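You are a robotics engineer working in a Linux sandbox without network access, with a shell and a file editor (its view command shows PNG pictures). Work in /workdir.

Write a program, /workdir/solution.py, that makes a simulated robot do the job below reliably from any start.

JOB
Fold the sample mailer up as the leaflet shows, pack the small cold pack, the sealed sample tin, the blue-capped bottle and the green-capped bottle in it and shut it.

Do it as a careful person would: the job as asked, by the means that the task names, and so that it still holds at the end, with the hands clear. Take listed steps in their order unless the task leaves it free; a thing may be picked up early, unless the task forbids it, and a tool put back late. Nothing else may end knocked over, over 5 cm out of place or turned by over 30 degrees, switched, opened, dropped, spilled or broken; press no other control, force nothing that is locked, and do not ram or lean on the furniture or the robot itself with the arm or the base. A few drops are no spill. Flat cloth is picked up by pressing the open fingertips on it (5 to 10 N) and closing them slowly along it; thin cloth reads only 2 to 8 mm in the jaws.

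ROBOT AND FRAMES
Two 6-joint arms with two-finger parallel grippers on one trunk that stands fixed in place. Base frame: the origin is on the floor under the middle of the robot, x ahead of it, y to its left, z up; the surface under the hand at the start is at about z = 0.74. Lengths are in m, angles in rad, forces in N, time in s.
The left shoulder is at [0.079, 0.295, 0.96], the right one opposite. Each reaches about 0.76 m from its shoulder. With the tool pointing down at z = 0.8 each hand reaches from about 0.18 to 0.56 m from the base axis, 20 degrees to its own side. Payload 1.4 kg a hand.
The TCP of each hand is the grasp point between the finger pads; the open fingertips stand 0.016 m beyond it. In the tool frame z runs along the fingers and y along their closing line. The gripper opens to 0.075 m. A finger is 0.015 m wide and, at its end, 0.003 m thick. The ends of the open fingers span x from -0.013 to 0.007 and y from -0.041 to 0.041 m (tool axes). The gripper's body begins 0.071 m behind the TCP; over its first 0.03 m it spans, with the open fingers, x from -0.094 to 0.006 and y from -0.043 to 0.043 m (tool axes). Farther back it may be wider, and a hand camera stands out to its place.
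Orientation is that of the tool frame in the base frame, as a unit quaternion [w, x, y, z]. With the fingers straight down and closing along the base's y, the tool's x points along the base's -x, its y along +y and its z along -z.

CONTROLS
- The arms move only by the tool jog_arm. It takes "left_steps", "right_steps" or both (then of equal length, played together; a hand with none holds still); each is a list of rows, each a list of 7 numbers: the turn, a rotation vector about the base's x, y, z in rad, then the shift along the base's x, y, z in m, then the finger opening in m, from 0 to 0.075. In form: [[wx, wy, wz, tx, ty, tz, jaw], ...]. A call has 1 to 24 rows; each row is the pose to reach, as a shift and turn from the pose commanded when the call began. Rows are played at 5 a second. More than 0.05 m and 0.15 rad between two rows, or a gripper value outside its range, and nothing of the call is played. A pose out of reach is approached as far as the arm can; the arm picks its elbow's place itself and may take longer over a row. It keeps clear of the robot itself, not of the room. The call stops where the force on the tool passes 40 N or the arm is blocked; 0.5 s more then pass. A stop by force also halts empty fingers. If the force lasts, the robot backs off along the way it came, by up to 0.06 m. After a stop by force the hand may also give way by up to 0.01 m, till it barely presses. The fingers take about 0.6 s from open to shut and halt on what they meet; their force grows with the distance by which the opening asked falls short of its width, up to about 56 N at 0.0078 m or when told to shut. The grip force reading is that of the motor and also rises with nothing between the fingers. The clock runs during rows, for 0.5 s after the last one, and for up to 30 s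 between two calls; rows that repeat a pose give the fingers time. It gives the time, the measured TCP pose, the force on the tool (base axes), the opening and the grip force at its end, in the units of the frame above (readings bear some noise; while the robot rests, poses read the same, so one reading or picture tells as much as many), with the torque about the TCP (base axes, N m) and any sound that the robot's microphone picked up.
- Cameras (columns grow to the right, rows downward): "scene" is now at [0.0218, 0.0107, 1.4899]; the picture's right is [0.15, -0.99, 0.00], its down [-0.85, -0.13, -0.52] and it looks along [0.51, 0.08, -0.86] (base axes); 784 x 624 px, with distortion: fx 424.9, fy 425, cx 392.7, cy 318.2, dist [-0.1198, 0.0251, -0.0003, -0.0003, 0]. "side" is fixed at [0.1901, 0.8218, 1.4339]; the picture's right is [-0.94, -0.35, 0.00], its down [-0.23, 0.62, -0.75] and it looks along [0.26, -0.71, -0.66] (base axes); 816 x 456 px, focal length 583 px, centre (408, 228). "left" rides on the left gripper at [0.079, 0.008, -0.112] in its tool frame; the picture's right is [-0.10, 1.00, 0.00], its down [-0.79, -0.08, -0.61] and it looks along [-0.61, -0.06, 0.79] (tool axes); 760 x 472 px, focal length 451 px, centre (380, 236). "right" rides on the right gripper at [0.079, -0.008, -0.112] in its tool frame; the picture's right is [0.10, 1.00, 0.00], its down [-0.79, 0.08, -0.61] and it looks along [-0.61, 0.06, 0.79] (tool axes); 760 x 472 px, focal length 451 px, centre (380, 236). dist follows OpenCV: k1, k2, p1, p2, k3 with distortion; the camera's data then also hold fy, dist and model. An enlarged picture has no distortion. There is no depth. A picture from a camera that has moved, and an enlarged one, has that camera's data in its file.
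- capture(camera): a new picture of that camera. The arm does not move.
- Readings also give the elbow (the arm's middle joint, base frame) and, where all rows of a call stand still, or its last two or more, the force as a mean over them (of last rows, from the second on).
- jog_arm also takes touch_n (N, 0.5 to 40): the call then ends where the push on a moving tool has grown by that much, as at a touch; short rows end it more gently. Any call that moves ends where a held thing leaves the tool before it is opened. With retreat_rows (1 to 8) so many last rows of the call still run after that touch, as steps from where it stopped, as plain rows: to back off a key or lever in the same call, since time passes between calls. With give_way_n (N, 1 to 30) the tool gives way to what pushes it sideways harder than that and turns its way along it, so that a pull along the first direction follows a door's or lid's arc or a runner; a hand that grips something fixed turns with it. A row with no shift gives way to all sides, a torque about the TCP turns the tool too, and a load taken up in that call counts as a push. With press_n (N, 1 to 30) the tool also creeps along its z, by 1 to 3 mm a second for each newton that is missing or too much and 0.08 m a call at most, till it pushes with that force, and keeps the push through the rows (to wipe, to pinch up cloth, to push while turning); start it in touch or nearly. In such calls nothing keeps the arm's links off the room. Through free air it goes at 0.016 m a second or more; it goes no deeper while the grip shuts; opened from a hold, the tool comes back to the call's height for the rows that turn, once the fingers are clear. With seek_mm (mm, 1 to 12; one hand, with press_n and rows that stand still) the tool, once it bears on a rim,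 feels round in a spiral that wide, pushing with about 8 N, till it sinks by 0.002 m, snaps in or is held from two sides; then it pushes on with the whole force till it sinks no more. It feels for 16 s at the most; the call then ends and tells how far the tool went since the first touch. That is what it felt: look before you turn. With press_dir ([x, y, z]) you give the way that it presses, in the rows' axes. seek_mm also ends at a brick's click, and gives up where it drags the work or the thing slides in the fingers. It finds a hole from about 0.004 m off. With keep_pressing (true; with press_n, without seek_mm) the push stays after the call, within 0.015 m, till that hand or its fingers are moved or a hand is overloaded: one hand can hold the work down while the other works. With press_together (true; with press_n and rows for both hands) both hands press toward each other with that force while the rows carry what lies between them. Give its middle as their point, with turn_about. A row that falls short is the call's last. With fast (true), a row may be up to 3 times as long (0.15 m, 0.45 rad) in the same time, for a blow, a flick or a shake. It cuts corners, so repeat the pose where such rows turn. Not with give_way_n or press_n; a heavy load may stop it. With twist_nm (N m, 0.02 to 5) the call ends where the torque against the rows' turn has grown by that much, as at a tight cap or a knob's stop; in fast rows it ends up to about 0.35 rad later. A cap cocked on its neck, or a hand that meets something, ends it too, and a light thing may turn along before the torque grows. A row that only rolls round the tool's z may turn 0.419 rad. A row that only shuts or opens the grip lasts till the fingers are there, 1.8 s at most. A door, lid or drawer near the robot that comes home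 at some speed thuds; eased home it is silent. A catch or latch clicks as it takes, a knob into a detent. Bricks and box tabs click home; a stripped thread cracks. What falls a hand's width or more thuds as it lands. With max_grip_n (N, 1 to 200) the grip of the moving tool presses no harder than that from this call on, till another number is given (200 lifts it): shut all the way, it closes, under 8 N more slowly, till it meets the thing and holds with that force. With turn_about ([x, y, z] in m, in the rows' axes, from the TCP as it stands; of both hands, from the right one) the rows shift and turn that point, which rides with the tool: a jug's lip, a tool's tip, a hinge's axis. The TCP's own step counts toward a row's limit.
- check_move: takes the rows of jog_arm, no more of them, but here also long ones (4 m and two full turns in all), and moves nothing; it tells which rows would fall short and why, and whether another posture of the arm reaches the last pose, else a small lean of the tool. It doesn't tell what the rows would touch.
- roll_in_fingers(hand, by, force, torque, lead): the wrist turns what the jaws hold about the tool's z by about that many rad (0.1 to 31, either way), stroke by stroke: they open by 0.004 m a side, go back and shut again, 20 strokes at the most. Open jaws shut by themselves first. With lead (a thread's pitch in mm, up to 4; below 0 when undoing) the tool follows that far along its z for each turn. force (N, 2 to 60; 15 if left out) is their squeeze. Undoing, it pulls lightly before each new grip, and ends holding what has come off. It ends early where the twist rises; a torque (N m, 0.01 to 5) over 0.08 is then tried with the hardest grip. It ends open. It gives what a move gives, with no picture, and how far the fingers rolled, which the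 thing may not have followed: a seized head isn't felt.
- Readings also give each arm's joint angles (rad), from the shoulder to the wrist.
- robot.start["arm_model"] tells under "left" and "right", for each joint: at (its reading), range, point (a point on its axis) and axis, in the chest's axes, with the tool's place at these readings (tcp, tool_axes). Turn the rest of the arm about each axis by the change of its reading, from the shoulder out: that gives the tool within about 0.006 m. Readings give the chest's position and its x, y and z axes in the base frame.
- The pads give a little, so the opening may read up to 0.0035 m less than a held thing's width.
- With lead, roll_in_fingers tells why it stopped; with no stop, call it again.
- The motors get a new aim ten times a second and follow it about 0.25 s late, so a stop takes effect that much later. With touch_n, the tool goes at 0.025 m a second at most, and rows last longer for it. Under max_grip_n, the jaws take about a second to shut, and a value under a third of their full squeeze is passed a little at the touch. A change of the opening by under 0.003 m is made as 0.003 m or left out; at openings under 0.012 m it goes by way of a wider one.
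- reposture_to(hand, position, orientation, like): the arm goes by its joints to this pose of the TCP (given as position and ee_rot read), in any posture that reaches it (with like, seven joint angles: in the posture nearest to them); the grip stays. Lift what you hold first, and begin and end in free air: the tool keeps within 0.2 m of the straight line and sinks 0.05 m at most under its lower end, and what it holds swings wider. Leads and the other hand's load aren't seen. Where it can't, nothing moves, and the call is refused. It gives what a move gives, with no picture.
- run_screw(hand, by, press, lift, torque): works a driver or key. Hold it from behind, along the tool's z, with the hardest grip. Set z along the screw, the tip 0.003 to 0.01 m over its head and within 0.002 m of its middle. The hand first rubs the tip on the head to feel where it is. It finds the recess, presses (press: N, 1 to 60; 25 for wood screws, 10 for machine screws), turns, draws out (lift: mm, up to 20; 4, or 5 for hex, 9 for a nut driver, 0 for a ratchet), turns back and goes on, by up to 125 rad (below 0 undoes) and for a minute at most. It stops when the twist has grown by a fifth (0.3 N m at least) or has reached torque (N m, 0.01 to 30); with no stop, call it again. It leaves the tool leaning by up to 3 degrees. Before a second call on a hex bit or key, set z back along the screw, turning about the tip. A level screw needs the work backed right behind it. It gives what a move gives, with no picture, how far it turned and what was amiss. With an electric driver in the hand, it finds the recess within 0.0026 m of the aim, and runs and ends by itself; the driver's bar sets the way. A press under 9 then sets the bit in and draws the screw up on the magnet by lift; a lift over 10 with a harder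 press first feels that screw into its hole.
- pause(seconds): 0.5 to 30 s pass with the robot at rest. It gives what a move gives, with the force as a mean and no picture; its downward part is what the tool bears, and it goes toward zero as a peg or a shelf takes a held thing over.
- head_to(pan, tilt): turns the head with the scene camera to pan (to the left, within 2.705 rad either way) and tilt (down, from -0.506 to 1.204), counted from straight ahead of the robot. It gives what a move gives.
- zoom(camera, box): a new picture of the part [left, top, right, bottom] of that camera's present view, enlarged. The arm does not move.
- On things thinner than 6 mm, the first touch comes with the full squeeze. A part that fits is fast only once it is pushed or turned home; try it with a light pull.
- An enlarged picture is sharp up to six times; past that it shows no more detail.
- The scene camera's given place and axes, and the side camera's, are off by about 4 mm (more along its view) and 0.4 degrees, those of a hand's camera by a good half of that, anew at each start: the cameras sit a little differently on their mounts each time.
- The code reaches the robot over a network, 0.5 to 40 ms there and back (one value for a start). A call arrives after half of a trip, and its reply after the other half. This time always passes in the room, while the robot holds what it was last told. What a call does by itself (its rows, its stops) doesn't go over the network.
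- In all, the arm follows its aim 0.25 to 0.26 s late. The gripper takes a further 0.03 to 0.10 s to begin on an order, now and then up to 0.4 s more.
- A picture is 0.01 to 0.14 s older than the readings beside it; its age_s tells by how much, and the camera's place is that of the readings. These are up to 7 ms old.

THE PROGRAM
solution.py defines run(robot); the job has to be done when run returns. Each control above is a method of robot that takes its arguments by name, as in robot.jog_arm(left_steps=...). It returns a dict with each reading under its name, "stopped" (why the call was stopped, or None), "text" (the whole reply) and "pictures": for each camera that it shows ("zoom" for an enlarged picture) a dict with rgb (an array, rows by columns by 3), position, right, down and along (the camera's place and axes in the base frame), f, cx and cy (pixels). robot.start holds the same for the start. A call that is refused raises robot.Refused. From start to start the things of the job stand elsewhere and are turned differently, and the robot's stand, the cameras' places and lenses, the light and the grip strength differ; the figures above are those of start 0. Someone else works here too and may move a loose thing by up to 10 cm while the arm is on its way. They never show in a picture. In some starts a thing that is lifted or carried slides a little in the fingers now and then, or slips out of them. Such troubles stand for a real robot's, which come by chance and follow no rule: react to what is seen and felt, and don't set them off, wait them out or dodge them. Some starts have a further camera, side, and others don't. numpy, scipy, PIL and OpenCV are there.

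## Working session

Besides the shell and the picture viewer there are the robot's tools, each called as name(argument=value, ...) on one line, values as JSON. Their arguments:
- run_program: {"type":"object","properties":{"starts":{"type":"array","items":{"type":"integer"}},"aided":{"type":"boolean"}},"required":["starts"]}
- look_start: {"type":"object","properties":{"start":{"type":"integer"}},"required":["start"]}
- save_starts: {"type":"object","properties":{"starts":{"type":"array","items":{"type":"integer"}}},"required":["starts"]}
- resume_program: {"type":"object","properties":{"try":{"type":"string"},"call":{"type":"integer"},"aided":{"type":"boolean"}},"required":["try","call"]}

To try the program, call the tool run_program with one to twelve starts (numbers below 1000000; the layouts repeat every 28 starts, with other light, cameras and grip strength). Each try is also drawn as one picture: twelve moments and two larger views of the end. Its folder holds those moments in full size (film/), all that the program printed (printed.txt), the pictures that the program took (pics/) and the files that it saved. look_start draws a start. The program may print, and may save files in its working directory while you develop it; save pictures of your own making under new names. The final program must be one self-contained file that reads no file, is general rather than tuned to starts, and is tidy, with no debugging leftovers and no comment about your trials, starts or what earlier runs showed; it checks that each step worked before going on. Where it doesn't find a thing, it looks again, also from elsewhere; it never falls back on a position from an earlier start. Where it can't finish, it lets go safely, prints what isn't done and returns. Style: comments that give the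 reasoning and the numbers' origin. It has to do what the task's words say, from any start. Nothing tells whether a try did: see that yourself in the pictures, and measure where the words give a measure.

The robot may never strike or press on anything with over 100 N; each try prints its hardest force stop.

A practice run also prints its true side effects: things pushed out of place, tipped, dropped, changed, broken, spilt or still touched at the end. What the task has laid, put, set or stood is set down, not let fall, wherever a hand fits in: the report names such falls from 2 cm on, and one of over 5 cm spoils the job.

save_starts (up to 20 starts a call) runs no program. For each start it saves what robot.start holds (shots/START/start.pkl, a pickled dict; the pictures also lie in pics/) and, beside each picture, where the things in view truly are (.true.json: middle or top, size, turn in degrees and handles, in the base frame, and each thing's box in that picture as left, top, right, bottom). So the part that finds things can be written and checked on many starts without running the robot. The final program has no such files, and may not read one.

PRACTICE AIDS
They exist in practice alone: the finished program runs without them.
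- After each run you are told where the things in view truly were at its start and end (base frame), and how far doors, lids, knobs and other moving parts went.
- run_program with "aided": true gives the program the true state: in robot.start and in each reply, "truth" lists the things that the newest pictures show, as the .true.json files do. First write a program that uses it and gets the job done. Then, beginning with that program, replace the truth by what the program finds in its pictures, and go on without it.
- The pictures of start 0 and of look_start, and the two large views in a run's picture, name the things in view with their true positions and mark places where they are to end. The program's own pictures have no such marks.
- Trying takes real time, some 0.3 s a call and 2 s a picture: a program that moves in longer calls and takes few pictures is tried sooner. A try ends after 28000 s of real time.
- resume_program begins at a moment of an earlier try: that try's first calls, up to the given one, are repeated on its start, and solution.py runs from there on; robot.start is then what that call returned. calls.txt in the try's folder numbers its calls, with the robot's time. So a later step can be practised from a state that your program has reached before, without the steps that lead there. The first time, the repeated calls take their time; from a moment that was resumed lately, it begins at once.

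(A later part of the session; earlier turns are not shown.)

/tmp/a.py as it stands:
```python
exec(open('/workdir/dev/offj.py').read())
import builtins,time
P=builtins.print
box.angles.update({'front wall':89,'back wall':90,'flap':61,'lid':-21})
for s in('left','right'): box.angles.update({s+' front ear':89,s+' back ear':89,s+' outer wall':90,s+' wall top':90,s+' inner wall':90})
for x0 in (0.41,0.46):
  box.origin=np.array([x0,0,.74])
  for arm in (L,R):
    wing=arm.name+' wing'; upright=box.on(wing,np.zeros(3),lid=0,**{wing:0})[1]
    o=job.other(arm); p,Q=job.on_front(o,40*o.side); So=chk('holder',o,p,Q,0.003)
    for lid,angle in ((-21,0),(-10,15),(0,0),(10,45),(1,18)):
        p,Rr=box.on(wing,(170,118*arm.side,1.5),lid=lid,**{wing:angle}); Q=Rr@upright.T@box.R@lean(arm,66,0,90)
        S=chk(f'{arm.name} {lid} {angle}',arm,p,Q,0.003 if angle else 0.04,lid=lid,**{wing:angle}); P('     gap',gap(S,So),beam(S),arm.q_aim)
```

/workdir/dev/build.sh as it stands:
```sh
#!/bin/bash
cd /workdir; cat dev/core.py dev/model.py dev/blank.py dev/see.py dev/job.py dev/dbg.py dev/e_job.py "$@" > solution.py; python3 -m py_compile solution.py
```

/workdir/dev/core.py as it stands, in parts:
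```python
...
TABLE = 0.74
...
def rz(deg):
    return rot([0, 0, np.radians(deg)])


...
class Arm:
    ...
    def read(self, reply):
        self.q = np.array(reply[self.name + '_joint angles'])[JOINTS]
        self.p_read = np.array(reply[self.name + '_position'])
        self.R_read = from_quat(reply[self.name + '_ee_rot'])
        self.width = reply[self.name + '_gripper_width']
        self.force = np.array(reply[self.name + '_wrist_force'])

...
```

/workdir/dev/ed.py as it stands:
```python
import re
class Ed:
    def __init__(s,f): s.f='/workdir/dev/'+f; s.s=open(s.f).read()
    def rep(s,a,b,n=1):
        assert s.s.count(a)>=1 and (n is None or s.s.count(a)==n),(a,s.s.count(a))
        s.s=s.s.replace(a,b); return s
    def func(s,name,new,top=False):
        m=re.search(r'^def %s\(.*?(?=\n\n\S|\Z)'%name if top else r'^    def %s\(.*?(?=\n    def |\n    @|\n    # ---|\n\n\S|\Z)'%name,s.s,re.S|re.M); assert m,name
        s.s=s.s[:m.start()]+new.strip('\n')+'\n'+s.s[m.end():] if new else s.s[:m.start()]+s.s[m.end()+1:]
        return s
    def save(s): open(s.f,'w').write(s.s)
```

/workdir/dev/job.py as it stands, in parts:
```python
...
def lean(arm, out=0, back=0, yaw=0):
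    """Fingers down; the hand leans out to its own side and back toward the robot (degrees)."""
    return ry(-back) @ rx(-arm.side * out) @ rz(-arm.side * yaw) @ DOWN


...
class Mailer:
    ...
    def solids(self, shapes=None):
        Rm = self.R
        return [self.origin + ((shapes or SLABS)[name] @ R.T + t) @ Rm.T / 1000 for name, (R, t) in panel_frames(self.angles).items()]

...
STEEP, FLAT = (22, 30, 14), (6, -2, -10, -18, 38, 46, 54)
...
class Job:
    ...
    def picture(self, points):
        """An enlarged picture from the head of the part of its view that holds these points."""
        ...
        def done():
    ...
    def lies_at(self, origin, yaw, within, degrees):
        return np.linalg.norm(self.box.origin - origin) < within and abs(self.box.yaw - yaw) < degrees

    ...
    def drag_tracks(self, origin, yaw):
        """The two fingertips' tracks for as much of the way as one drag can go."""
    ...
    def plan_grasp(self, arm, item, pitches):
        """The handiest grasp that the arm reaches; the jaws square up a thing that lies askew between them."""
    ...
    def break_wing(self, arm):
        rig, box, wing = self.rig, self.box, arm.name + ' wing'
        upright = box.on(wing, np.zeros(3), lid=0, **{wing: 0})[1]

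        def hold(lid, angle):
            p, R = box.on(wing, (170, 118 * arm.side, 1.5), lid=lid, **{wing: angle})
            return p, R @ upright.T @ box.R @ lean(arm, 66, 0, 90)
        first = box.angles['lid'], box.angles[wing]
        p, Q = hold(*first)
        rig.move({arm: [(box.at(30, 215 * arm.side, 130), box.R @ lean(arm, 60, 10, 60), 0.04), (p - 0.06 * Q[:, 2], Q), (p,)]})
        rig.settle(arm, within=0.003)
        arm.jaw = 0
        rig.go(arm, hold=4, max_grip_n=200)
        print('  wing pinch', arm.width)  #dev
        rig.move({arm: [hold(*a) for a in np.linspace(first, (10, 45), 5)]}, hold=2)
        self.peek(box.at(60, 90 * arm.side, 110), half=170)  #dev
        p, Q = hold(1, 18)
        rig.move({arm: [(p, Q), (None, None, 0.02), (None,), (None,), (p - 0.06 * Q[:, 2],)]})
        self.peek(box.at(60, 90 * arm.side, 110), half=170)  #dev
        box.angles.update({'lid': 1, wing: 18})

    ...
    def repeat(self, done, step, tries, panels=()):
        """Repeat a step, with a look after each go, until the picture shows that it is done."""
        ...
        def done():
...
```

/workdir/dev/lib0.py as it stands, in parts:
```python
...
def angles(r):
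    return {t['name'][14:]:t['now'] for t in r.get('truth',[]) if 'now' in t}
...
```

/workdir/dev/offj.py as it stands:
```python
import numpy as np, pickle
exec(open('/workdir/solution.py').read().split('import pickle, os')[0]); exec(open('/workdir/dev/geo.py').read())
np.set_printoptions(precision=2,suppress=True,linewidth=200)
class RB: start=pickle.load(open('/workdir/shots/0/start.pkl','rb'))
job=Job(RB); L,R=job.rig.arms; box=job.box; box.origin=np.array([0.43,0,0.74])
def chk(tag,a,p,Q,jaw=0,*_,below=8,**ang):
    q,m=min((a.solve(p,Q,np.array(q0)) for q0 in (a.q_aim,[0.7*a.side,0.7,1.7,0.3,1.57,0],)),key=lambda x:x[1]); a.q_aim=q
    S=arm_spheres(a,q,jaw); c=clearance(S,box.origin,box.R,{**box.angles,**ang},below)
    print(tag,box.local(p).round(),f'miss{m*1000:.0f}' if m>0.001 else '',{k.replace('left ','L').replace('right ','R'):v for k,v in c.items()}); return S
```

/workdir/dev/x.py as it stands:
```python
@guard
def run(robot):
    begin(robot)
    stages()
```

```bash
cd /workdir; cat > /tmp/e.py <<'E'
import sys; sys.path.insert(0,'/workdir/dev')
from ed import Ed
e=Ed('job.py')
e.rep("first = box.angles['lid'], box.angles[wing]\n","first = box.angles['lid'], 15\n")
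e.rep("box.R @ lean(arm, 60, 10, 60), 0.04), (p - 0.06","box.R @ lean(arm, 60, 10, 60), 0.06), (p - 0.06")
e.rep("np.linspace(first, (10, 45), 5)","np.linspace(first, (10, 42), 5)")
e.save()
E
python3 /tmp/e.py && dev/build.sh dev/x.py
sed -i 's/((-21,0),(-10,15),(0,0),(10,45),(1,18))/((-25,15),(0,15),(10,42))/; s/for arm in (L,R)/for arm in (L,)/; s/0.003 if angle else 0.04,lid=lid,\*\*{wing:angle}/0.06 if angle==15 else 0.003,lid=lid,**{wing:angle*(angle>15)},below=25/' /tmp/a.py; python3 /tmp/a.py
cat > /tmp/b.py <<'E'
exec(open('/workdir/dev/offj.py').read())
import builtins,time
P=builtins.print
print=lambda *a,**k:None
it=job.items
t=time.time()
for item in (it[2],it[0]):
  P(item.name)
  for x in (0.22,0.24,0.26,0.28,0.31,0.35,0.6,0.66,0.70):
    row=[]
    for y in (0.02,0.1,0.17,0.25,0.33,0.42,0.52):
        s=''
        for yaw in (0,30,60,90,120,150):
            item.centre=np.array([x,y,.74]); item.yaw=yaw
            pl=job.plan_grasp(L,item,STEEP+FLAT)
            s+='-' if not pl else 'S' if pl[2] in STEEP else 'f'
        row.append(s)
    P(x,' '.join(row))
P(time.time()-t)
E
python3 /tmp/b.py
```

```text
holder [-55. -40.  43.]  {'front wall': (-1, 'tip')}
left -25 15 [ 70. 117. 116.]  {'Lwing': (14, 'finger')}
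     gap (119, 'tip', 'finger') 243 [ 0.09  0.71  1.57  0.61  0.51 -0.8 ]
left 0 15 [ 47. 117. 117.]  {'Lwing': (14, 'finger')}
     gap (105, 'tip', 'finger') 209 [ 0.11  0.43  2.13 -0.1   0.55 -0.81]
left 10 42 [ 28. 111. 114.]  {'lid': (22, 'tip'), 'Lwing': (0, 'tip')}
     gap (104, 'finger', 'finger') 89 [ 0.29  0.35  2.66 -1.1   1.1  -0.29]
holder [-55. -40.  43.]  {'front wall': (-1, 'tip')}
left -25 15 [ 70. 117. 116.]  {'Lwing': (14, 'finger')}
     gap (119, 'tip', 'finger') 227 [ 0.08  0.9   1.22  0.78  0.5  -0.82]
left 0 15 [ 47. 117. 117.]  {'Lwing': (14, 'finger')}
     gap (105, 'tip', 'finger') 232 [ 0.1   0.57  1.88  0.02  0.54 -0.83]
left 10 42 [ 28. 111. 114.]  {'lid': (22, 'tip'), 'Lwing': (0, 'tip')}
     gap (104, 'finger', 'finger') 131 [ 0.25  0.45  2.46 -0.99  1.05 -0.31]
blue-capped bottle
0.22 ffffff ffffff ffffff -fffff -fffff ffffff ffffff
0.24 fffSSf fffSSf ffSSSf ffSSSf ffSSSf ffSSSf ffSSff
0.26 fSSSSf fSSSSf ffSSSf ffSSSf ffSSSf ffSSSf ffSSSS
0.28 fSSSSf fSSSSf ffSSSf ffSSSf ffSSSf ffSSSf ffSSSS
0.31 fSSSSf fSSSSf ffSSSf ffSSSf ffSSSf ffSSSf ffSSSS
0.35 SSSSSS SSSSSS SSSSSS SSSSSS SSSSSS SSSSSS SSSSSS
0.6 ffffff SfffSS SSSSSS SSSSSS SSSSSS SSSSSS SSffff
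0.66 ffffff ffffff ffffff ffffff Sfffff ffffff ffffff
0.7 ff--ff ffffff ffffff ffffff ffffff ffffff ffff-f
cold pack
0.22 -fffff -fffff -fffff -fffff -fffff -fffff -fffff
0.24 fffSSf fffSSf fffSSf ffSSSf ffSSSf ffSSff ffSSff
0.26 fSSSSf fSSSSf ffSSSf ffSSSf ffSSSf ffSSSf ffSSSS
0.28 fSSSSf fSSSSf ffSSSf ffSSSf ffSSSf ffSSSf ffSSSS
0.31 fSSSSf fSSSSf ffSSSf ffSSSf ffSSSf ffSSSf ffSSSS
0.35 SSSSSS SSSSSS SSSSSS SSSSSS SSSSSS SSSSSS SSSSSS
0.6 ff-fff SfffSS SSSSSS SSSSSS SSSSSS SSSSSS SSffSf
0.66 ff-fff ff-fff ffffff Sfffff Sfffff ffffff ffff-f
0.7 f---ff ff--ff ff--ff fff-ff fff-ff fff-ff fff--f
247.20458030700684
```

```bash
cd /workdir; cat > /tmp/b.py <<'E'
exec(open('/workdir/dev/offj.py').read())
import builtins,time,collections
P=builtins.print
print=lambda *a,**k:None
rng=np.random.default_rng(0); res=collections.Counter()
for n in range(150):
    job.edge=rng.uniform(0.18,0.38); job.leaflet=job.edge+0.455; yaw=rng.uniform(-90,270)
    mid=np.array([job.edge+rng.uniform(0.17,0.24),rng.uniform(-0.11,0.11),.74]); box.yaw=yaw; box.origin=mid-rz(yaw)@[0.082,0,0]
    pts=np.concatenate(box.solids())
    if pts[:,0].max()>job.leaflet or pts[:,0].min()<0.16: continue
    job.turned=np.array([max(0.38,job.edge+0.06),-0.01,TABLE]); o0=box.origin.copy()
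    k=0
    try:
        while not job.lies_at(job.turned,90,0.02,5) and k<12:
            job.drag_tracks(job.turned,90); box.origin,box.yaw=job.planned; box.origin=np.r_[box.origin[:2],TABLE]; k+=1
    except Failed as e: k=-k-1
    res[k]+=1
    if k<0 or k>4: P(k,round(job.edge,2),o0.round(2),round(yaw),'->',box.origin.round(2),round(box.yaw))
P(sorted(res.items()))
E
python3 /tmp/b.py
```

```text
5 0.35 [0.56 0.01 0.74] -78 -> [ 0.41 -0.01  0.74] 90
5 0.26 [0.5  0.09 0.74] 230 -> [ 0.38 -0.01  0.74] 90
5 0.36 [ 0.52 -0.    0.74] -69 -> [ 0.42 -0.01  0.74] 90
5 0.37 [ 0.56 -0.02  0.74] -66 -> [ 0.43 -0.01  0.74] 90
5 0.37 [ 0.54 -0.04  0.74] -44 -> [ 0.43 -0.01  0.74] 90
5 0.36 [0.53 0.13 0.74] -59 -> [ 0.42 -0.01  0.74] 90
5 0.28 [0.45 0.17 0.74] -81 -> [ 0.38 -0.01  0.74] 90
5 0.38 [0.53 0.04 0.74] -51 -> [ 0.44 -0.01  0.74] 90
5 0.22 [ 0.43 -0.03  0.74] 248 -> [ 0.38 -0.01  0.74] 90
7 0.24 [0.44 0.15 0.74] 267 -> [ 0.38 -0.01  0.74] 90
5 0.29 [0.5  0.16 0.74] 265 -> [ 0.38 -0.01  0.74] 90
5 0.34 [0.53 0.08 0.74] -82 -> [ 0.4  -0.01  0.74] 90
[(1, 21), (2, 37), (3, 20), (4, 12), (5, 11), (7, 1)]
```

```bash
cd /workdir; mkdir -p dev/old; cp dev/core.py dev/model.py dev/blank.py dev/see.py dev/job.py dev/old/; cp solution.py dev/old/solution_pre_tidy.py
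cat > dev/core.py <<'E'
"""Fold a roll-end mailer from its flat blank, pack four things in it and shut it.

1. The head finds the blank. Each hand camera looks at it from several sides, which calibrates that arm.
2. Things that lie in the way are set aside, and the blank is turned across the table, so that one hand can hold
   it down while the other folds toward it.
3. The leaflet's steps follow: front and back walls, ears, side walls; then the packing; then flap, wings and lid.

Card springs back, so each crease is bent well past its angle and held there for a while. After each go the hands
move out of the view, a model of the mailer is fitted to a new picture, and the step is repeated if it fell short.

Units: poses are in m in the base frame. Points of the mailer are in mm in its own frame (origin in the middle of
its floor, x toward the lid, y to the left, z up). Angles of panels and leans of the hands are in degrees.
"""
import itertools
import re

import cv2
import numpy as np
from scipy.spatial.transform import Rotation

TABLE = 0.74                        # height of the table's top
BOARD = 0.003                       # thickness of the card
SIDE = {'left': 1, 'right': -1}     # the sign of y on each arm's side
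UP = np.array([0.0, 0.0, 1.0])
DOWN = np.diag([-1.0, 1.0, -1.0])   # the tool's axes with the fingers straight down, closing along y


class Failed(Exception):
    """A step that can't be done."""


class Stopped(Failed):
    """A go at a step that ended early; another go may succeed."""


# ---------------------------------------------------------------------------------------------------------- geometry

def rot(w):
    return cv2.Rodrigues(np.asarray(w, float))[0]


def rotvec(R):
    return Rotation.from_matrix(R).as_rotvec()


def rx(degrees):
    return rot([np.radians(degrees), 0, 0])


def ry(degrees):
    return rot([0, np.radians(degrees), 0])


def rz(degrees):
    return rot([0, 0, np.radians(degrees)])


def from_quat(q):
    return Rotation.from_quat([q[1], q[2], q[3], q[0]]).as_matrix()


def to_quat(R):
    x, y, z, w = Rotation.from_matrix(R).as_quat().tolist()
    return [w, x, y, z]


def unit(v):
    v = np.asarray(v, float)
    return v / np.linalg.norm(v, axis=-1, keepdims=True)


def orthonormal(M):
    u, _, v = np.linalg.svd(M)
    return u @ v


def rectangle(x0, x1, half):
    return [(x0, -half), (x1, -half), (x1, half), (x0, half)]


def circle(r):
    return [(r * np.cos(a), r * np.sin(a)) for a in np.linspace(0, 2 * np.pi, 20, endpoint=False)]


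def climb(score, x, steps, rounds):
    """Pattern search from x for the top of score, with steps that are halved each round; gives the top and its x."""
    x, best = np.array(x, float), score(x)
    for k in range(rounds):
        for _ in range(12):
            before = best
            for step in np.diag(steps)[np.nonzero(steps)] / 2 ** k:
                for d in (step, -step):
                    while (value := score(x + d)) > best:
                        x, best = x + d, value
            if best == before:
                break
    return best, x


# -------------------------------------------------------------------------------------------------------------- arms

JOINTS = [0, 1, 3, 4, 5, 6]         # the third of the seven readings is no joint; it is always 0
TIP = np.array([0.0, 0.0, 0.016])   # the fingertips, from the TCP; all poses below are those of the shut fingertips
# Friction holds each joint back by this much (rad), and a torque bends it by 1 rad per so many N m.
DEAD_BAND = np.array([0.0045, 0.016, 0.010, 0.008, 0.008, 0.007])
STIFFNESS = np.array([80.0, 80.0, 80.0, 10.0, 10.0, 10.0])
# What an arm's calibration holds, by its likely size: six joint offsets (2 degrees each), shift and turn of the
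# arm's base, shift and turn of the hand camera on its mount, and the sag of the three joints that bear the weight.
CAL_SIZES = np.array([0.03] * 6 + [0.015] * 3 + [0.008] * 3 + [0.003] * 3 + [0.005] * 3 + [0.006] * 3)
# Points of the hand, from its fingertips: the middle of the palm's edge, and the parts that stand out most
# (the camera and the open fingers' roots, each with a radius).
PALM = np.array([0.006, 0, -0.087])
BULK = np.array([(0.085, 0, -0.138, 0.02), (-0.097, 0.063, -0.075, 0), (-0.097, -0.063, -0.075, 0)])
# This far back from a grasp, the hand camera has the whole thing in view ahead of the fingers.
HOVER = np.array([0.01, 0, -0.06])


class Arm:
    """One arm: its calibrated kinematics, its last readings, and what it has last been told."""

    def __init__(self, name, start):
        model, chest = start['arm_model'][name], np.array(start['chest position'])
        self.name, self.side = name, SIDE[name]
        self.q0 = np.array(model['at'])[JOINTS]
        self.limits = np.array(model['range'])[JOINTS]
        self.points = np.array(model['point'])[JOINTS] + chest
        self.axes = unit(np.array(model['axis'])[JOINTS])
        self.p0 = np.array(model['tcp']) + chest
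        self.R0 = orthonormal(np.array(model['tool_axes']).T)
        self.cal, self.sights = np.zeros(len(CAL_SIZES)), []
        self.read(start)
        self.cmd = self.p_read, self.R_read     # the pose that the robot has been told
        self.unsure = False                     # whether the robot has changed that pose by itself
        self.lag = np.zeros(6)                  # the joints' lead over their friction
        self.bias = np.zeros(6)                 # their further lead, learnt from where they have got to
        self.jaw, self.load = 0.075, None
        self.aim_here()

    def read(self, reply):
        self.q = np.array(reply[self.name + '_joint angles'])[JOINTS]
        self.p_read = np.array(reply[self.name + '_position'])
        self.R_read = from_quat(reply[self.name + '_ee_rot'])
        self.width = reply[self.name + '_gripper_width']
        self.force = np.array(reply[self.name + '_wrist_force'])  #dev

    def aim_here(self):
        """Drop what was planned, so that the next move begins where the hand is."""
        self.q_aim, self.aim, self.push = self.q.copy(), self.pose(), np.zeros(6)

    def chain(self, q):
        """The TCP's pose by the maker's model, and each joint's axis and point."""
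        R, t = np.eye(3), np.zeros(3)
        axes, points = np.empty((6, 3)), np.empty((6, 3))
        for i in range(6):
            axes[i], points[i] = R @ self.axes[i], R @ self.points[i] + t
            R = R @ rot(self.axes[i] * (q[i] - self.q0[i]))
            t = points[i] - R @ self.points[i]
        return R @ self.p0 + t, R @ self.R0, axes, points

    def tip(self, q, cal=None):
        """The true pose of the shut fingertips at the readings q, and its Jacobian."""
        cal = self.cal if cal is None else cal
        p, R, axes, points = self.chain(q + cal[:6])
        weight_at = p + R @ [-0.04, 0, -0.11]
        p = p + R @ TIP
        J = np.r_[np.cross(axes, p - points).T, axes.T]
        # A joint sags in proportion to the lever of the hand's weight, counted in tenths of a metre.
        levers = -10 * (weight_at - points[1:4]) @ np.cross(axes[1], -UP)
        sag = J[:, 1:4] @ (cal[18:] * levers)
        B = rot(cal[9:12])
        return self.points[0] + cal[6:9] + B @ (p + sag[:3] - self.points[0]), B @ rot(sag[3:]) @ R, J

    def pose(self):
        return self.tip(self.q)[:2]

    def solve(self, p, R, q=None):
        """Joint readings near q that put the fingertips at p, R, and the miss (0.1 m counts as much as 1 rad)."""
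        q = (self.q_aim if q is None else q).copy()
        # The joints stay off their ends and the elbow stays bent, so that the arm keeps its posture.
        low, high = self.limits[:, 0] + 0.06, self.limits[:, 1] - 0.06
        low[2] = 0.55
        for _ in range(40):
            x, Q, J = self.tip(q)
            e = np.r_[p - x, 0.1 * cv2.Rodrigues(R @ Q.T)[0].ravel()]
            if np.linalg.norm(e) < 1e-4:
                break
            J[3:] *= 0.1
            g = J.T @ e
            J[:, ((q <= low) & (g < 0)) | ((q >= high) & (g > 0))] = 0
            d = np.linalg.solve(J.T @ J + 2e-5 * np.eye(6), J.T @ e)
            if np.abs(d).max() < 1e-4:
                break
            q = np.clip(q + d * min(1, 0.4 / np.abs(d).max()), low, high)
        return q, np.linalg.norm(e)

    def distance(self, points):
        """How far points are from the shoulder's upright axis."""
        return np.linalg.norm(points[..., :2] - self.points[0][:2], axis=-1)

    def bearing(self, p):
        """The direction from the shoulder to p, in degrees."""
        return np.degrees(np.arctan2(*(p - self.points[0])[1::-1]))

    def holds(self, item):
        # The pads give by up to 3.5 mm.
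        return abs(self.width - item.width) < 0.005

    def reaches(self, p, R):
        """Whether the pose can be had, with the elbow bent enough to leave room for corrections."""
        q, miss = self.solve(p, R, np.array([0.0, 0.6, 1.5, 0.5, 1.57, 0.0]))
        p, R = self.chain(q)[:2]
        # The plate that the arms stand on ends at x = 0.153, z = 0.893; the hand has to stay 2 cm off it.
        x, _, z = (p + (TIP + BULK[:, :3]) @ R.T).T - BULK[:, 3]
        return miss < 0.001 and q[2] > 0.75 and not ((x < 0.173) & (z < 0.913)).any()

    def can_grasp(self, p, R):
        return all(self.reaches(x, R) for x in (p, p + 0.05 * UP, p + R @ HOVER + 0.012 * UP))

    def mount(self, view):
        """The hand camera's stated pose in the frame of the fingertips."""
        return self.R_read.T @ (view.c - self.p_read) - TIP, self.R_read.T @ view.R

    def camera(self, mount, q, cal=None):
        """The hand camera's true pose at the readings q."""
        cal = self.cal if cal is None else cal
        p, R, _ = self.tip(q, cal)
        return p + R @ (mount[0] + cal[12:15]), R @ rot(cal[15:18]) @ mount[1]

    def calibrate(self):
        """Fit the calibration to the camera poses that the sights have shown; a stray sight loses its weight."""
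        def errors(cal):
            rows = []
            for q, mount, c, R, weight in self.sights:
                c1, R1 = self.camera(mount, q, cal)
                rows.append(weight @ np.r_[c1 - c, cv2.Rodrigues(R1 @ R.T)[0].ravel()])
            return np.array(rows)
        n = len(self.cal)
        for k in range(4):
            e = errors(self.cal)
            w = 1 / np.sqrt(1 + (e * e).sum(1) / 12) if k else np.ones(len(e))
            J = np.stack([(errors(self.cal + d) - e) / 1e-5 for d in 1e-5 * np.eye(n)], -1)
            J = (J * w[:, None, None]).reshape(-1, n)
            self.cal -= np.linalg.solve(J.T @ J + np.diag(CAL_SIZES ** -2.0),
                                        J.T @ (e * w[:, None]).ravel() + self.cal / CAL_SIZES ** 2)
        self.aim_here()

    def command(self, p, R, push):
        """The pose to command so that the soft arm takes the fingertips to p, R and pushes there (force, torque)."""
        q = self.solve(p, R)[0]
        self.miss = max(getattr(self, 'miss', 0), self.solve(p, R, q)[1])  #dev
        # Each joint is led by its dead band in the direction in which it moves.
        self.lag = np.clip(self.lag + 4 * (q - self.q_aim), -DEAD_BAND, DEAD_BAND)
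        self.q_aim, self.aim = q, (p, R)
        q = q + self.lag + self.bias + self.tip(q)[2].T @ push / STIFFNESS
        return self.chain(np.clip(q, self.limits[:, 0] + 0.02, self.limits[:, 1] - 0.02))[:2]


class Rig:
    """The robot's controls, in terms of true fingertip poses.

    A path is a list of points (position, rotation, jaw opening, push). What is None or left out stays as it is,
    except the push (a force, or a force and a torque), which then falls to zero.
    """

    def __init__(self, robot):
        self.robot = robot
        self.reply = robot.start  #dev
        self.left, self.right = self.arms = [Arm(name, robot.start) for name in SIDE]
        self.clicks = 0

    def other(self, arm):
        return self.right if arm is self.left else self.left

    def call(self, control, **arguments):
        try:
            reply = getattr(self.robot, control)(**arguments)
        except self.robot.Refused as refusal:
            self.stop(refusal)
        self.reply = reply  #dev
        for arm in self.arms:
            arm.read(reply)
        self.clicks += sum(line.count('click') for line in reply['text'].split('\n') if line.startswith('heard'))
        for line in reply['text'].split('\n'):  #dev
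            if line and not line.startswith(('left_', 'right_', 'time', 'chest', 'head', 'left joints', 'right joints', 'stops so far')):  #dev
                print('  reply:', line)  #dev
        return reply

    def capture(self, camera):
        return self.robot.capture(camera=camera)['pictures'][camera]

    def zoom(self, box):
        return self.robot.zoom(camera='scene', box=box)['pictures']['zoom']

    def pause(self, seconds):
        self.call('pause', seconds=seconds)

    def stop(self, why):
        for arm in self.arms:
            arm.aim_here()
        raise Stopped(why)

    def move(self, paths, speed=0.15, hold=0, **options):
        """paths: {arm: path}; the arms reach their n-th points together and stay at the last for hold rows."""
        rows = {a: [] for a in paths}
        for k in range(max(len(path) for path in paths.values())):
            legs, n = {}, 1
            for a, path in paths.items():
                p, R, jaw, push = (*path[min(k, len(path) - 1)], None, None, None)[:4]
                p0, R0 = a.aim
                shift = np.zeros(3) if p is None else p - p0
                turn = np.zeros(3) if R is None else rotvec(R @ R0.T)
                push = np.r_[[] if push is None else push, np.zeros(6)][:6]
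                jaw = a.jaw if jaw is None else jaw
                # Under 12 mm the gripper makes each change by way of a wider opening, so it is told in one step.
                legs[a] = p0, shift, R0, turn, a.jaw if min(jaw, a.jaw) >= 0.012 else jaw, jaw, a.push, push
                # A row lasts 0.2 s; it turns by 0.11 rad, pushes 3 N more and opens by 12.5 mm at the most.
                n = max(n, np.linalg.norm(shift) / (0.2 * speed), np.linalg.norm(turn) / 0.11,
                        np.linalg.norm(push - a.push) / 3, abs(jaw - a.jaw) / 0.0125)
            n = int(np.ceil(n - 1e-6))
            for a, (p0, shift, R0, turn, jaw0, jaw, push0, push) in legs.items():
                for t in np.arange(1, n + 1) / n:
                    pose = a.command(p0 + t * shift, rot(t * turn) @ R0, push0 + t * (push - push0))
                    rows[a].append((*pose, jaw0 + t * (jaw - jaw0)))
                a.jaw, a.push = jaw, push
        for a in rows:  #dev
            if a.miss > 0.008: print('  miss', a.name, round(a.miss, 3), a.q_aim.round(2))  #dev
            a.miss = 0  #dev
        self.play({a: part + part[-1:] * hold for a, part in rows.items()}, **options)

    def play(self, rows, **options):
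        """Send rows of commanded poses, cut to the steps (0.05 m, 0.15 rad) and the 24 rows that a call takes."""
        fine, last = {a: [] for a in rows}, {a: a.cmd for a in rows}
        for together in zip(*rows.values()):
            legs = [(a, p - last[a][0], rotvec(R @ last[a][1].T), jaw) for a, (p, R, jaw) in zip(rows, together)]
            n = int(max(max(np.linalg.norm(t) / 0.049, np.linalg.norm(w) / 0.147) for _, t, w, _ in legs)) + 1
            for a, t, w, jaw in legs:
                fine[a] += [(last[a][0] + t * i / n, rot(w * i / n) @ last[a][1], jaw) for i in range(1, n + 1)]
                last[a] = fine[a][-1][:2]
        for k in range(0, len(next(iter(fine.values()))), 24):
            steps = {a.name + '_steps': [np.r_[rotvec(R @ a.cmd[1].T), p - a.cmd[0], np.clip(jaw, 0, 0.075)].tolist()
                                         for p, R, jaw in fine[a][k:k + 24]] for a in rows}
            reply = self.call('jog_arm', **steps, **options)
            for a in rows:
                a.cmd = fine[a][k:k + 24][-1][:2]
                a.unsure |= 'out of reach' in reply['text']
            short = max(map(float, re.findall(r'short by ([\d.]+) m', reply['text'])), default=0)
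            if reply['stopped'] or short >= 0.01:
                print('  stopped:', [(a.q.round(2), a.force) for a in rows])  #dev
                played = k + self.recover(reply, rows)
                self.play({a: fine[a][played:] or fine[a][-1:] for a in rows}, **options)
                return

    def recover(self, reply, moving):
        """After a call that ended early: raise Stopped, or give the number of rows played if the move can go on."""
        waiting = {a: a.cmd for a in self.arms if a not in moving}
        # After a stop the robot takes the measured poses of both hands for the commanded ones.
        for a in self.arms if reply['stopped'] else moving:
            a.cmd, a.unsure = (a.p_read, a.R_read), True
        # A panel that slides out from between the fingers while it is folded is no loss.
        lost = re.search(r'row (\d+) \((\w+) hand\): the held thing left', reply['text'])
        if not lost or any(a.load for a in self.arms if a.name == lost[2]):
            self.stop(reply['stopped'] or 'a pose is out of reach')
        # The other hand takes up its push again, gently.
        for a, (p, R) in waiting.items():
            shift, turn = p - a.p_read, rotvec(R @ a.R_read.T)
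            self.play({a: [(a.p_read + t * shift, rot(t * turn) @ a.R_read, a.jaw) for t in np.linspace(0.125, 1, 8)]})
        return int(lost[1])

    def reposture(self, arm):
        """The one move that is given in absolute terms: after it the commanded pose is known for sure."""
        p, R = arm.chain(arm.q_aim)[:2]
        self.call('reposture_to', hand=arm.name, position=p.tolist(), orientation=to_quat(R),
                  like=np.insert(arm.q_aim, 2, 0).tolist())
        arm.cmd, arm.unsure = (p, R), False

    def go(self, arm, p=None, R=None, jaw=None, push=None, **options):
        self.move({arm: [(p, R, jaw, push)]}, **options)

    def grip(self, arm, rows, force=200):
        """Shut the fingers where they are, with at most this force; 200 N is no limit."""
        arm.jaw = 0
        self.go(arm, push=arm.push, hold=rows, max_grip_n=force)

    def settle(self, *arms, within=0.0015):
        """Creep up on the aim: each joint that is off gets the full lead over its friction, and then some more."""
        for _ in range(3):
            off = [a for a in arms if np.linalg.norm(a.pose()[0] - a.aim[0]) > within]
            if not off:
                return
            for a in off:
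                e = a.q_aim - a.q
                lead = np.where(np.abs(e) > 0.0015, np.sign(e) * DEAD_BAND, a.lag)
                had_it = lead * a.lag > 0.5 * DEAD_BAND ** 2
                a.bias = np.clip(a.bias + np.where(had_it, 0.8, 0.4) * e, -0.06, 0.06)
                a.lag = lead
            self.move({a: [(None, None, None, a.push)] for a in off}, hold=1)

    def track(self, arm, path, speed):
        """Follow a path point by point and lean into what holds the hand back (by 0.06 rad a joint at most)."""
        for point in path:
            self.move({arm: [point]}, speed)
            arm.bias = np.clip(arm.bias + 0.6 * (arm.q_aim - arm.q), -0.06, 0.06)


def wrench(force, lever):
    """A push of this force that acts at a lever from the fingertips."""
    return np.r_[force, np.cross(lever, force)]


def lean(arm, out=0, back=0, yaw=0):
    """Fingers down, rolled by yaw (at 90 they close along x); the hand leans out to its side and toward the robot."""
    return ry(-back) @ rx(-arm.side * out) @ rz(-arm.side * yaw) @ DOWN


def facing(away, out, back=0):
    """Fingers that close along the level direction away, the hand leaning that way and toward the robot."""
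    s = np.sign(away[1])
    return rz(np.degrees(np.arctan2(-s * away[0], s * away[1]))) @ ry(-back) @ rx(-s * out) @ DOWN
E
cat > dev/see.py <<'E'


# ---------------------------------------------------------------------------------------------------------- pictures

# The hues of the things, as (log red/green, log blue/green) less that of the table's green mat: taking the mat for
# the reference removes the camera's colour cast and the shadows.
HUES = {'card': (0.29, -0.22), 'white': (0.13, 0.045), 'cyan': (-0.62, 0.35), 'blue': (-0.35, 0.63),
        'green': (-0.62, -0.41)}
# A map of all that the arms can reach of the table, and what a cell may show in place of the mat.
CELL = 0.0025
GRID = np.dstack(np.meshgrid(np.arange(0.16, 0.9, CELL), np.arange(-0.64, 0.64, CELL), indexing='ij'))
MAT, PAPER, BROWN, FLOOR = 0, 1, -1, 2


class View:
    """A picture with its camera; c is the camera's place, R its axes (right, down, along)."""

    def __init__(self, pic):
        self.rgb = pic['rgb']
        self.c = np.array(pic['position'], float)
        self.R = orthonormal(np.array([pic['right'], pic['down'], pic['along']], float).T)
        self.f = np.array([pic['f'], pic.get('fy', pic['f'])])
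        self.centre = np.array([pic['cx'], pic['cy']])
        self.dist = np.array(pic['dist'] if pic.get('dist') is not None else [0.0] * 5)

    def project(self, P, c=None, R=None):
        d = (np.asarray(P) - (self.c if c is None else c)) @ (self.R if R is None else R)
        u = d[..., :2] / np.maximum(d[..., 2:], 1e-3)
        if self.dist.any():
            # The tangential terms are worth under 0.2 px and are left out.
            r = np.minimum((u * u).sum(-1, keepdims=True), 2.5)
            u = u * (1 + r * (self.dist[0] + r * (self.dist[1] + r * self.dist[4])))
        return u * self.f + self.centre

    @staticmethod
    def sample(image, uv, border=0):
        uv = (uv - 0.5).astype(np.float32)
        return cv2.remap(image, uv[..., 0], uv[..., 1], cv2.INTER_LINEAR, borderValue=border)


class Picture(View):
    """A view without distortion, with maps (0 to 1) of where it shows the mat and each of the hues."""

    def __init__(self, pic):
        super().__init__(pic)
        f = cv2.GaussianBlur(self.rgb.astype(np.float32), (0, 0), 0.8) + 3
        red, green, blue = f.transpose(2, 0, 1)
        # The mat is the greenest of the large surfaces; its red is 0.88 of its green.
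        tint = (2 * green - red - blue) * (np.abs(red / green - 0.88) < 0.16)
        tone = np.log(f / np.median(f[tint >= min(0.7 * np.percentile(tint, 96), tint.max())], 0))
        self.light = tone[..., 1]
        hue = tone[..., ::2] - self.light[..., None]
        self.blue = hue[..., 1] - hue[..., 0]
        strength, angle = np.hypot(hue[..., 0], hue[..., 1]), np.arctan2(hue[..., 1], hue[..., 0])
        # What is less than half as bright as the mat is no shadow on it but a black part of the robot.
        self.maps = {'mat': np.clip(2.5 - strength / 0.035, 0, 1) * np.clip((self.light + 0.85) / 0.2, 0, 1)}
        for name, (a, b) in HUES.items():
            # A pixel counts half at about half the hue's strength (an edge pixel) or this many degrees off it.
            half, spread = {'card': (0.18, 28), 'white': (0.07, 45)}.get(name, (0.25, 20))
            off = np.degrees(np.abs((angle - np.arctan2(b, a) + np.pi) % (2 * np.pi) - np.pi))
            share = np.clip(strength / half - 0.5, 0, 1) * np.clip(3.5 - 3 * off / spread, 0, 1)
            self.maps[name] = share.astype(np.float32)
        self.maps['white'] *= np.clip((self.light + 0.6) / 0.2, 0, 1) * (strength < 0.3)

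    def from_above(self, image, z):
        """An image of this view's size, laid on the grid as if it showed a level plane at the height z."""
        return self.sample(image, self.project(np.dstack([GRID, np.full(GRID.shape[:2], z)])))

    def behind(self, backdrop):
        """For each pixel, what the backdrop holds where its ray meets the table's plane."""
        v, u = np.indices(self.light.shape, np.float32)
        rays = np.dstack([(u - self.centre[0]) / self.f[0], (v - self.centre[1]) / self.f[1], np.ones_like(u)])
        rays = rays @ self.R.T
        hits = self.c[:2] + rays[..., :2] * (TABLE - self.c[2]) / np.minimum(rays[..., 2:], -1e-3)
        cells = cell_of(hits).clip(-1, 1000).astype(np.float32)
        return cv2.remap(backdrop, cells[..., 1], cells[..., 0], cv2.INTER_NEAREST, borderValue=BROWN)

    def card_evidence(self, backdrop):
        """1 where the picture shows card, -1 where it shows the backdrop, 0 where an arm may hide either."""
        behind, card = self.behind(backdrop), self.maps['card']
        on_table = card * (behind != BROWN) - self.maps['mat'] - self.maps['white'] * (behind == PAPER)
        return np.where(behind == FLOOR, 2 * card - 1, on_table)

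    def cover(self, evidence, solids):
        """The sum of the evidence under the outlines of these convex solids, and their mask."""
        mask = np.zeros(evidence.shape, np.uint8)
        for corners in solids:
            uv = np.round(16 * (self.project(corners) - 0.5).clip(-900, 1800)).astype(np.int32)
            cv2.fillConvexPoly(mask, cv2.convexHull(uv), 1, shift=4)
        return cv2.mean(evidence, mask)[0] * cv2.countNonZero(mask), mask


def cell_of(points):
    return (points[..., :2] - GRID[0, 0]) / CELL


def paint(mask, polygons, yaw, cell, value=1):
    """Fill polygons (mm), turned by yaw, around a cell of the grid."""
    for polygon in polygons:
        P = np.array(polygon, float) @ rz(yaw)[:2, :2].T / 1000 / CELL + cell
        cv2.fillPoly(mask, [np.round(16 * P[:, ::-1]).astype(np.int32)], value, shift=4)
    return mask


def stencil(polygons, yaw, size):
    return paint(np.zeros((size, size), np.uint8), polygons, yaw, size // 2).astype(np.float32)


def mean_under(image, mask):
    return cv2.filter2D(image, -1, mask / mask.sum(), borderType=cv2.BORDER_CONSTANT)


def clearance(free):
    """For each cell of the grid, its distance from the nearest cell that is not free."""
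    return cv2.distanceTransform(free.astype(np.uint8), cv2.DIST_L2, 5) * CELL


def find_table(picture):
    """The x of the table's front edge, and the y of its right and left edges."""
    mat = picture.from_above(picture.maps['mat'] * (picture.light > -0.3), TABLE) > 0.5
    x, y = GRID[mat.sum(1) * CELL > 0.2, 0, 0], GRID[0, mat.sum(0) * CELL > 0.1, 1]
    if len(x) == 0 or len(y) == 0:
        raise Failed('the table was not found')
    return x.min(), (y.min(), y.max())


def find_backdrop(picture, box, edge, sides):
    """On the grid, what shows behind the job: the mat, the floor, the leaflet's paper, or something brown."""
    white, card = (picture.from_above(picture.maps[hue], TABLE) > 0.5 for hue in ('white', 'card'))
    x, y = GRID[..., 0], GRID[..., 1]
    # Nearer than x = 0.205 the robot's own stand hides the floor.
    floor = (x > 0.205) & ((x < edge + 0.005) | (y < sides[0] + 0.005) | (y > sides[1] - 0.005))
    backdrop = np.where(floor, FLOOR, MAT).astype(np.float32)
    # The leaflet is the only white thing over 0.25 m wide on the table, which is 0.6 m deep.
    beyond = x >= edge + 0.59
    paper = white & (x > edge + 0.2) & ~beyond & (y > sides[0] + 0.03) & (y < sides[1] - 0.03)
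    _, labels, stats, _ = cv2.connectedComponentsWithStats(paper.astype(np.uint8))
    for k, (_, _, width, _, _) in enumerate(stats):
        if k and width * CELL > 0.25:
            cv2.fillConvexPoly(backdrop, cv2.convexHull(cv2.findNonZero((labels == k).astype(np.uint8))), PAPER)
    # Brown over 2 cm away from the blank (the leaflet's drawings, its stand) says nothing about the mailer's outline.
    blank = paint(np.zeros(white.shape, np.uint8), BLANK, box.yaw, cell_of(box.origin))
    clutter = card & (cv2.dilate(blank, np.ones((17, 17))) == 0)
    backdrop[(cv2.dilate(clutter.astype(np.uint8), np.ones((5, 5))) > 0) | beyond] = BROWN
    return backdrop


# ------------------------------------------------------------------------------------------------ the things to pack

class Item:
    """A thing to pack; its x runs along it, toward a bottle's cap.

    size: length, width, height; parts: (hue, outline, heights); berth: the y in the mailer at which it is lowered,
    the y at which it is set down, and how much higher the fingers stay there to clear its neighbour (all in mm).
    """

    def __init__(self, name, size, parts, berth):
        self.name, self.parts, self.berth = name, parts, berth
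        length, self.width, self.height = np.array(size) / 1000
        self.round = length == self.width
        self.grip_z = 0.45 * self.height    # the fingertips go just below the middle
        self.centre, self.yaw = None, 0
        self.source = None                  # the pose at which it was last taken
        self.balked = []                    # the grasps in which the arm has been stopped

    def solids(self, x, y, yaw):
        return [np.array([(*p, z) for p in outline for z in heights]) @ rz(yaw).T / 1000 + [x, y, TABLE]
                for _, outline, heights in self.parts]

    def hues(self, picture, backdrop):
        on_mat = picture.behind(backdrop) == MAT
        return [picture.maps[hue] * on_mat for hue, _, _ in self.parts]

    def find(self, picture, backdrop, others):
        """Search the table, away from the others, for a patch of the thing's hues and size with none around it."""
        tops = [picture.from_above(hue, TABLE + 0.8 * self.height) for hue in self.hues(picture, backdrop)]
        own = np.clip(sum(tops), 0, 1)
        allowed = np.all([np.linalg.norm(GRID - other[:2], axis=-1) > 0.025 for other in others], 0)
        best = 0, None
        for yaw in range(0, 1 if self.round else 180 * len(self.parts), 15):
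            masks = [stencil([outline], yaw, 61) for _, outline, _ in self.parts]
            ring = cv2.dilate(sum(masks), np.ones((17, 17))) - cv2.dilate(sum(masks), np.ones((11, 11)))
            shares = [mean_under(top, mask) for top, mask in zip(tops, masks)]
            score = (np.prod(shares, 0).clip(0) ** (1 / len(shares)) - 2 * mean_under(own, ring)) * allowed
            if score.max() > best[0]:
                best = score.max(), [*GRID.reshape(-1, 2)[score.argmax()], yaw]
        print('  score', self.name, round(float(best[0]), 2))  #dev
        # A bottle's label takes up part of its white, so less is asked of it.
        return best[0] > (0.4 if len(self.parts) > 1 else 0.6) and self.fit(picture, backdrop, best[1])

    def fit(self, picture, backdrop, pose):
        """Move the thing's outline from this pose on to its hues; it is there if they outweigh mat and card in it."""
        evidence = np.clip(sum(self.hues(picture, backdrop)), 0, 1) - picture.maps['mat'] - picture.maps['card']
        total, pose = climb(lambda v: picture.cover(evidence, self.solids(*v))[0], pose,
                            [0.003, 0.003, 0 if self.round else 6], 4)
        print('  fill', self.name, round(total / max(picture.cover(evidence, self.solids(*pose))[1].sum(), 1), 2))  #dev
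        if total <= 0.15 * picture.cover(evidence, self.solids(*pose))[1].sum():
            return False
        self.centre, self.yaw = np.array([*pose[:2], TABLE]), pose[2]
        return True


def things_to_pack():
    """In the order of the job. They lie in one row on the floor: bottle, cold pack, tin, bottle.

    The row is 156 mm long, which leaves the lid's wings 16 mm at each side wall. A thing is lowered with a finger's
    room beside it and then moved up to its neighbour.
    """
    def bottle(hue):
        return [('white', rectangle(-37, 22, 12.5), (1, 25)), (hue, rectangle(22, 37, 9.5), (3.5, 22.5))]
    return [Item('cold pack', (85, 50, 18), [('cyan', rectangle(-42, 42, 24.5), (1, 17))], (-26, -26, 0)),
            Item('sample tin', (50, 50, 22), [('white', circle(24), (22,))], (33, 27, 0)),
            Item('blue-capped bottle', (74, 26, 26), bottle('blue'), (-73, -65, 6)),
            Item('green-capped bottle', (74, 26, 26), bottle('green'), (73, 65, 10))]
E
cat > dev/model.py <<'E'


# -------------------------------------------------------------------------------------------------------- the mailer

def mirrored(half):
    return half + [(x, -y) for x, y in half[::-1] if y]


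def cutting_pattern():
    """For each panel: its parent, a point of its crease, the direction away from that, and its outline.

    The figures (mm, on the flat blank) are measured on enlarged pictures of the blank.
    """
    panels = {
        'base': (None, None, None, mirrored([(-54, 103.3), (54, 103.3)])),
        'front wall': ('base', (-54, 0), (-1, 0), mirrored(
            [(-108.3, 0), (-109.8, 5.6), (-113.8, 9.6), (-119.3, 11.2), (-119.3, 100.2), (-54, 100.2)])),
        'back wall': ('base', (54, 0), (1, 0), mirrored([(54, 100.2), (118.6, 100.2)])),
        'lid': ('back wall', (118.6, 0), (1, 0), mirrored([(118.6, 91.6), (223, 91.6)])),
        'flap': ('lid', (223, 0), (1, 0), mirrored(
            [(223, 87.7), (262, 87.7), (270, 86.2), (277.6, 81.4), (282.4, 74.2), (284, 65.8)]))}
    for side, s in SIDE.items():
        for part, parent, outline in (
                ('front ear', 'front wall', [(-57.5, 100.2), (-117.1, 100.2), (-116, 124.8), (-101.6, 150),
                                             (-60.5, 150)]),
                ('back ear', 'back wall', [(57.5, 100.2), (117.1, 100.2), (116, 124.8), (101.6, 150), (60.5, 150)]),
                ('outer wall', 'base', [(-55.6, 103.3), (-55.6, 168.2), (55.6, 168.2), (55.6, 103.3)]),
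                ('wall top', side + ' outer wall', [(-52, 168.2), (-52, 175.1), (52, 175.1), (52, 168.2)]),
                ('inner wall', side + ' wall top', [(-51.6, 175.1), (-47.8, 238), (47.8, 238), (51.6, 175.1)]),
                ('wing', 'lid', [(121.3, 91.6), (124.3, 103), (128.3, 112), (134.2, 120.8), (142.2, 129.8),
                                 (153, 139), (166.6, 148.3), (198.3, 148.3), (218.8, 91.6)])):
            panels[f'{side} {part}'] = parent, (0, s * outline[0][1]), (0, s), [(x, s * y) for x, y in outline]
    return panels


def rim(outline):
    """Pairs of points, a short way apart, every 4 mm along the edges of both faces of a panel."""
    corners = np.array(outline, float)
    return np.array([(*(a + (t + dt) * unit(b - a)), z) for a, b in zip(corners, np.roll(corners, -1, 0))
                     for t in np.arange(2, np.linalg.norm(b - a), 4) for z in (0, 3) for dt in (0, 0.1)])


PANELS = cutting_pattern()
BLANK = [panel[3] for panel in PANELS.values()]
SLABS = {name: np.array([(*p, z) for p in panel[3] for z in (0, 3)]) for name, panel in PANELS.items()}
RIMS = {name: rim(panel[3]) for name, panel in PANELS.items()}
# The blue frame that is printed on the lid's outside, and lines 3.5 mm inside and outside of it.
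FRAMES = [rim(rectangle(129 - d, 215.7 + d, 80.3 + d))[::4] for d in (-3.5, 0, 3.5)]


def panel_frames(angles):
    """For each panel (R, t): a point p of the flat blank lies at R p + t in the mailer's frame."""
    frames = {'base': (np.eye(3), np.zeros(3))}
    for name, (parent, point, away, _) in PANELS.items():
        if parent:
            R, t = frames[parent]
            pivot = np.array([*point, 1.5])
            Q = R @ rot(np.radians(angles[name]) * np.array([away[1], -away[0], 0.0]))
            frames[name] = Q, R @ pivot + t - Q @ pivot
    return frames


class Mailer:
    """Where the mailer is and how far each crease is bent (0 is flat, 90 as in the finished box)."""

    def __init__(self):
        self.origin, self.yaw = np.array([0.0, 0.0, TABLE]), 0.0
        self.angles = dict.fromkeys(list(PANELS)[1:], 0.0)
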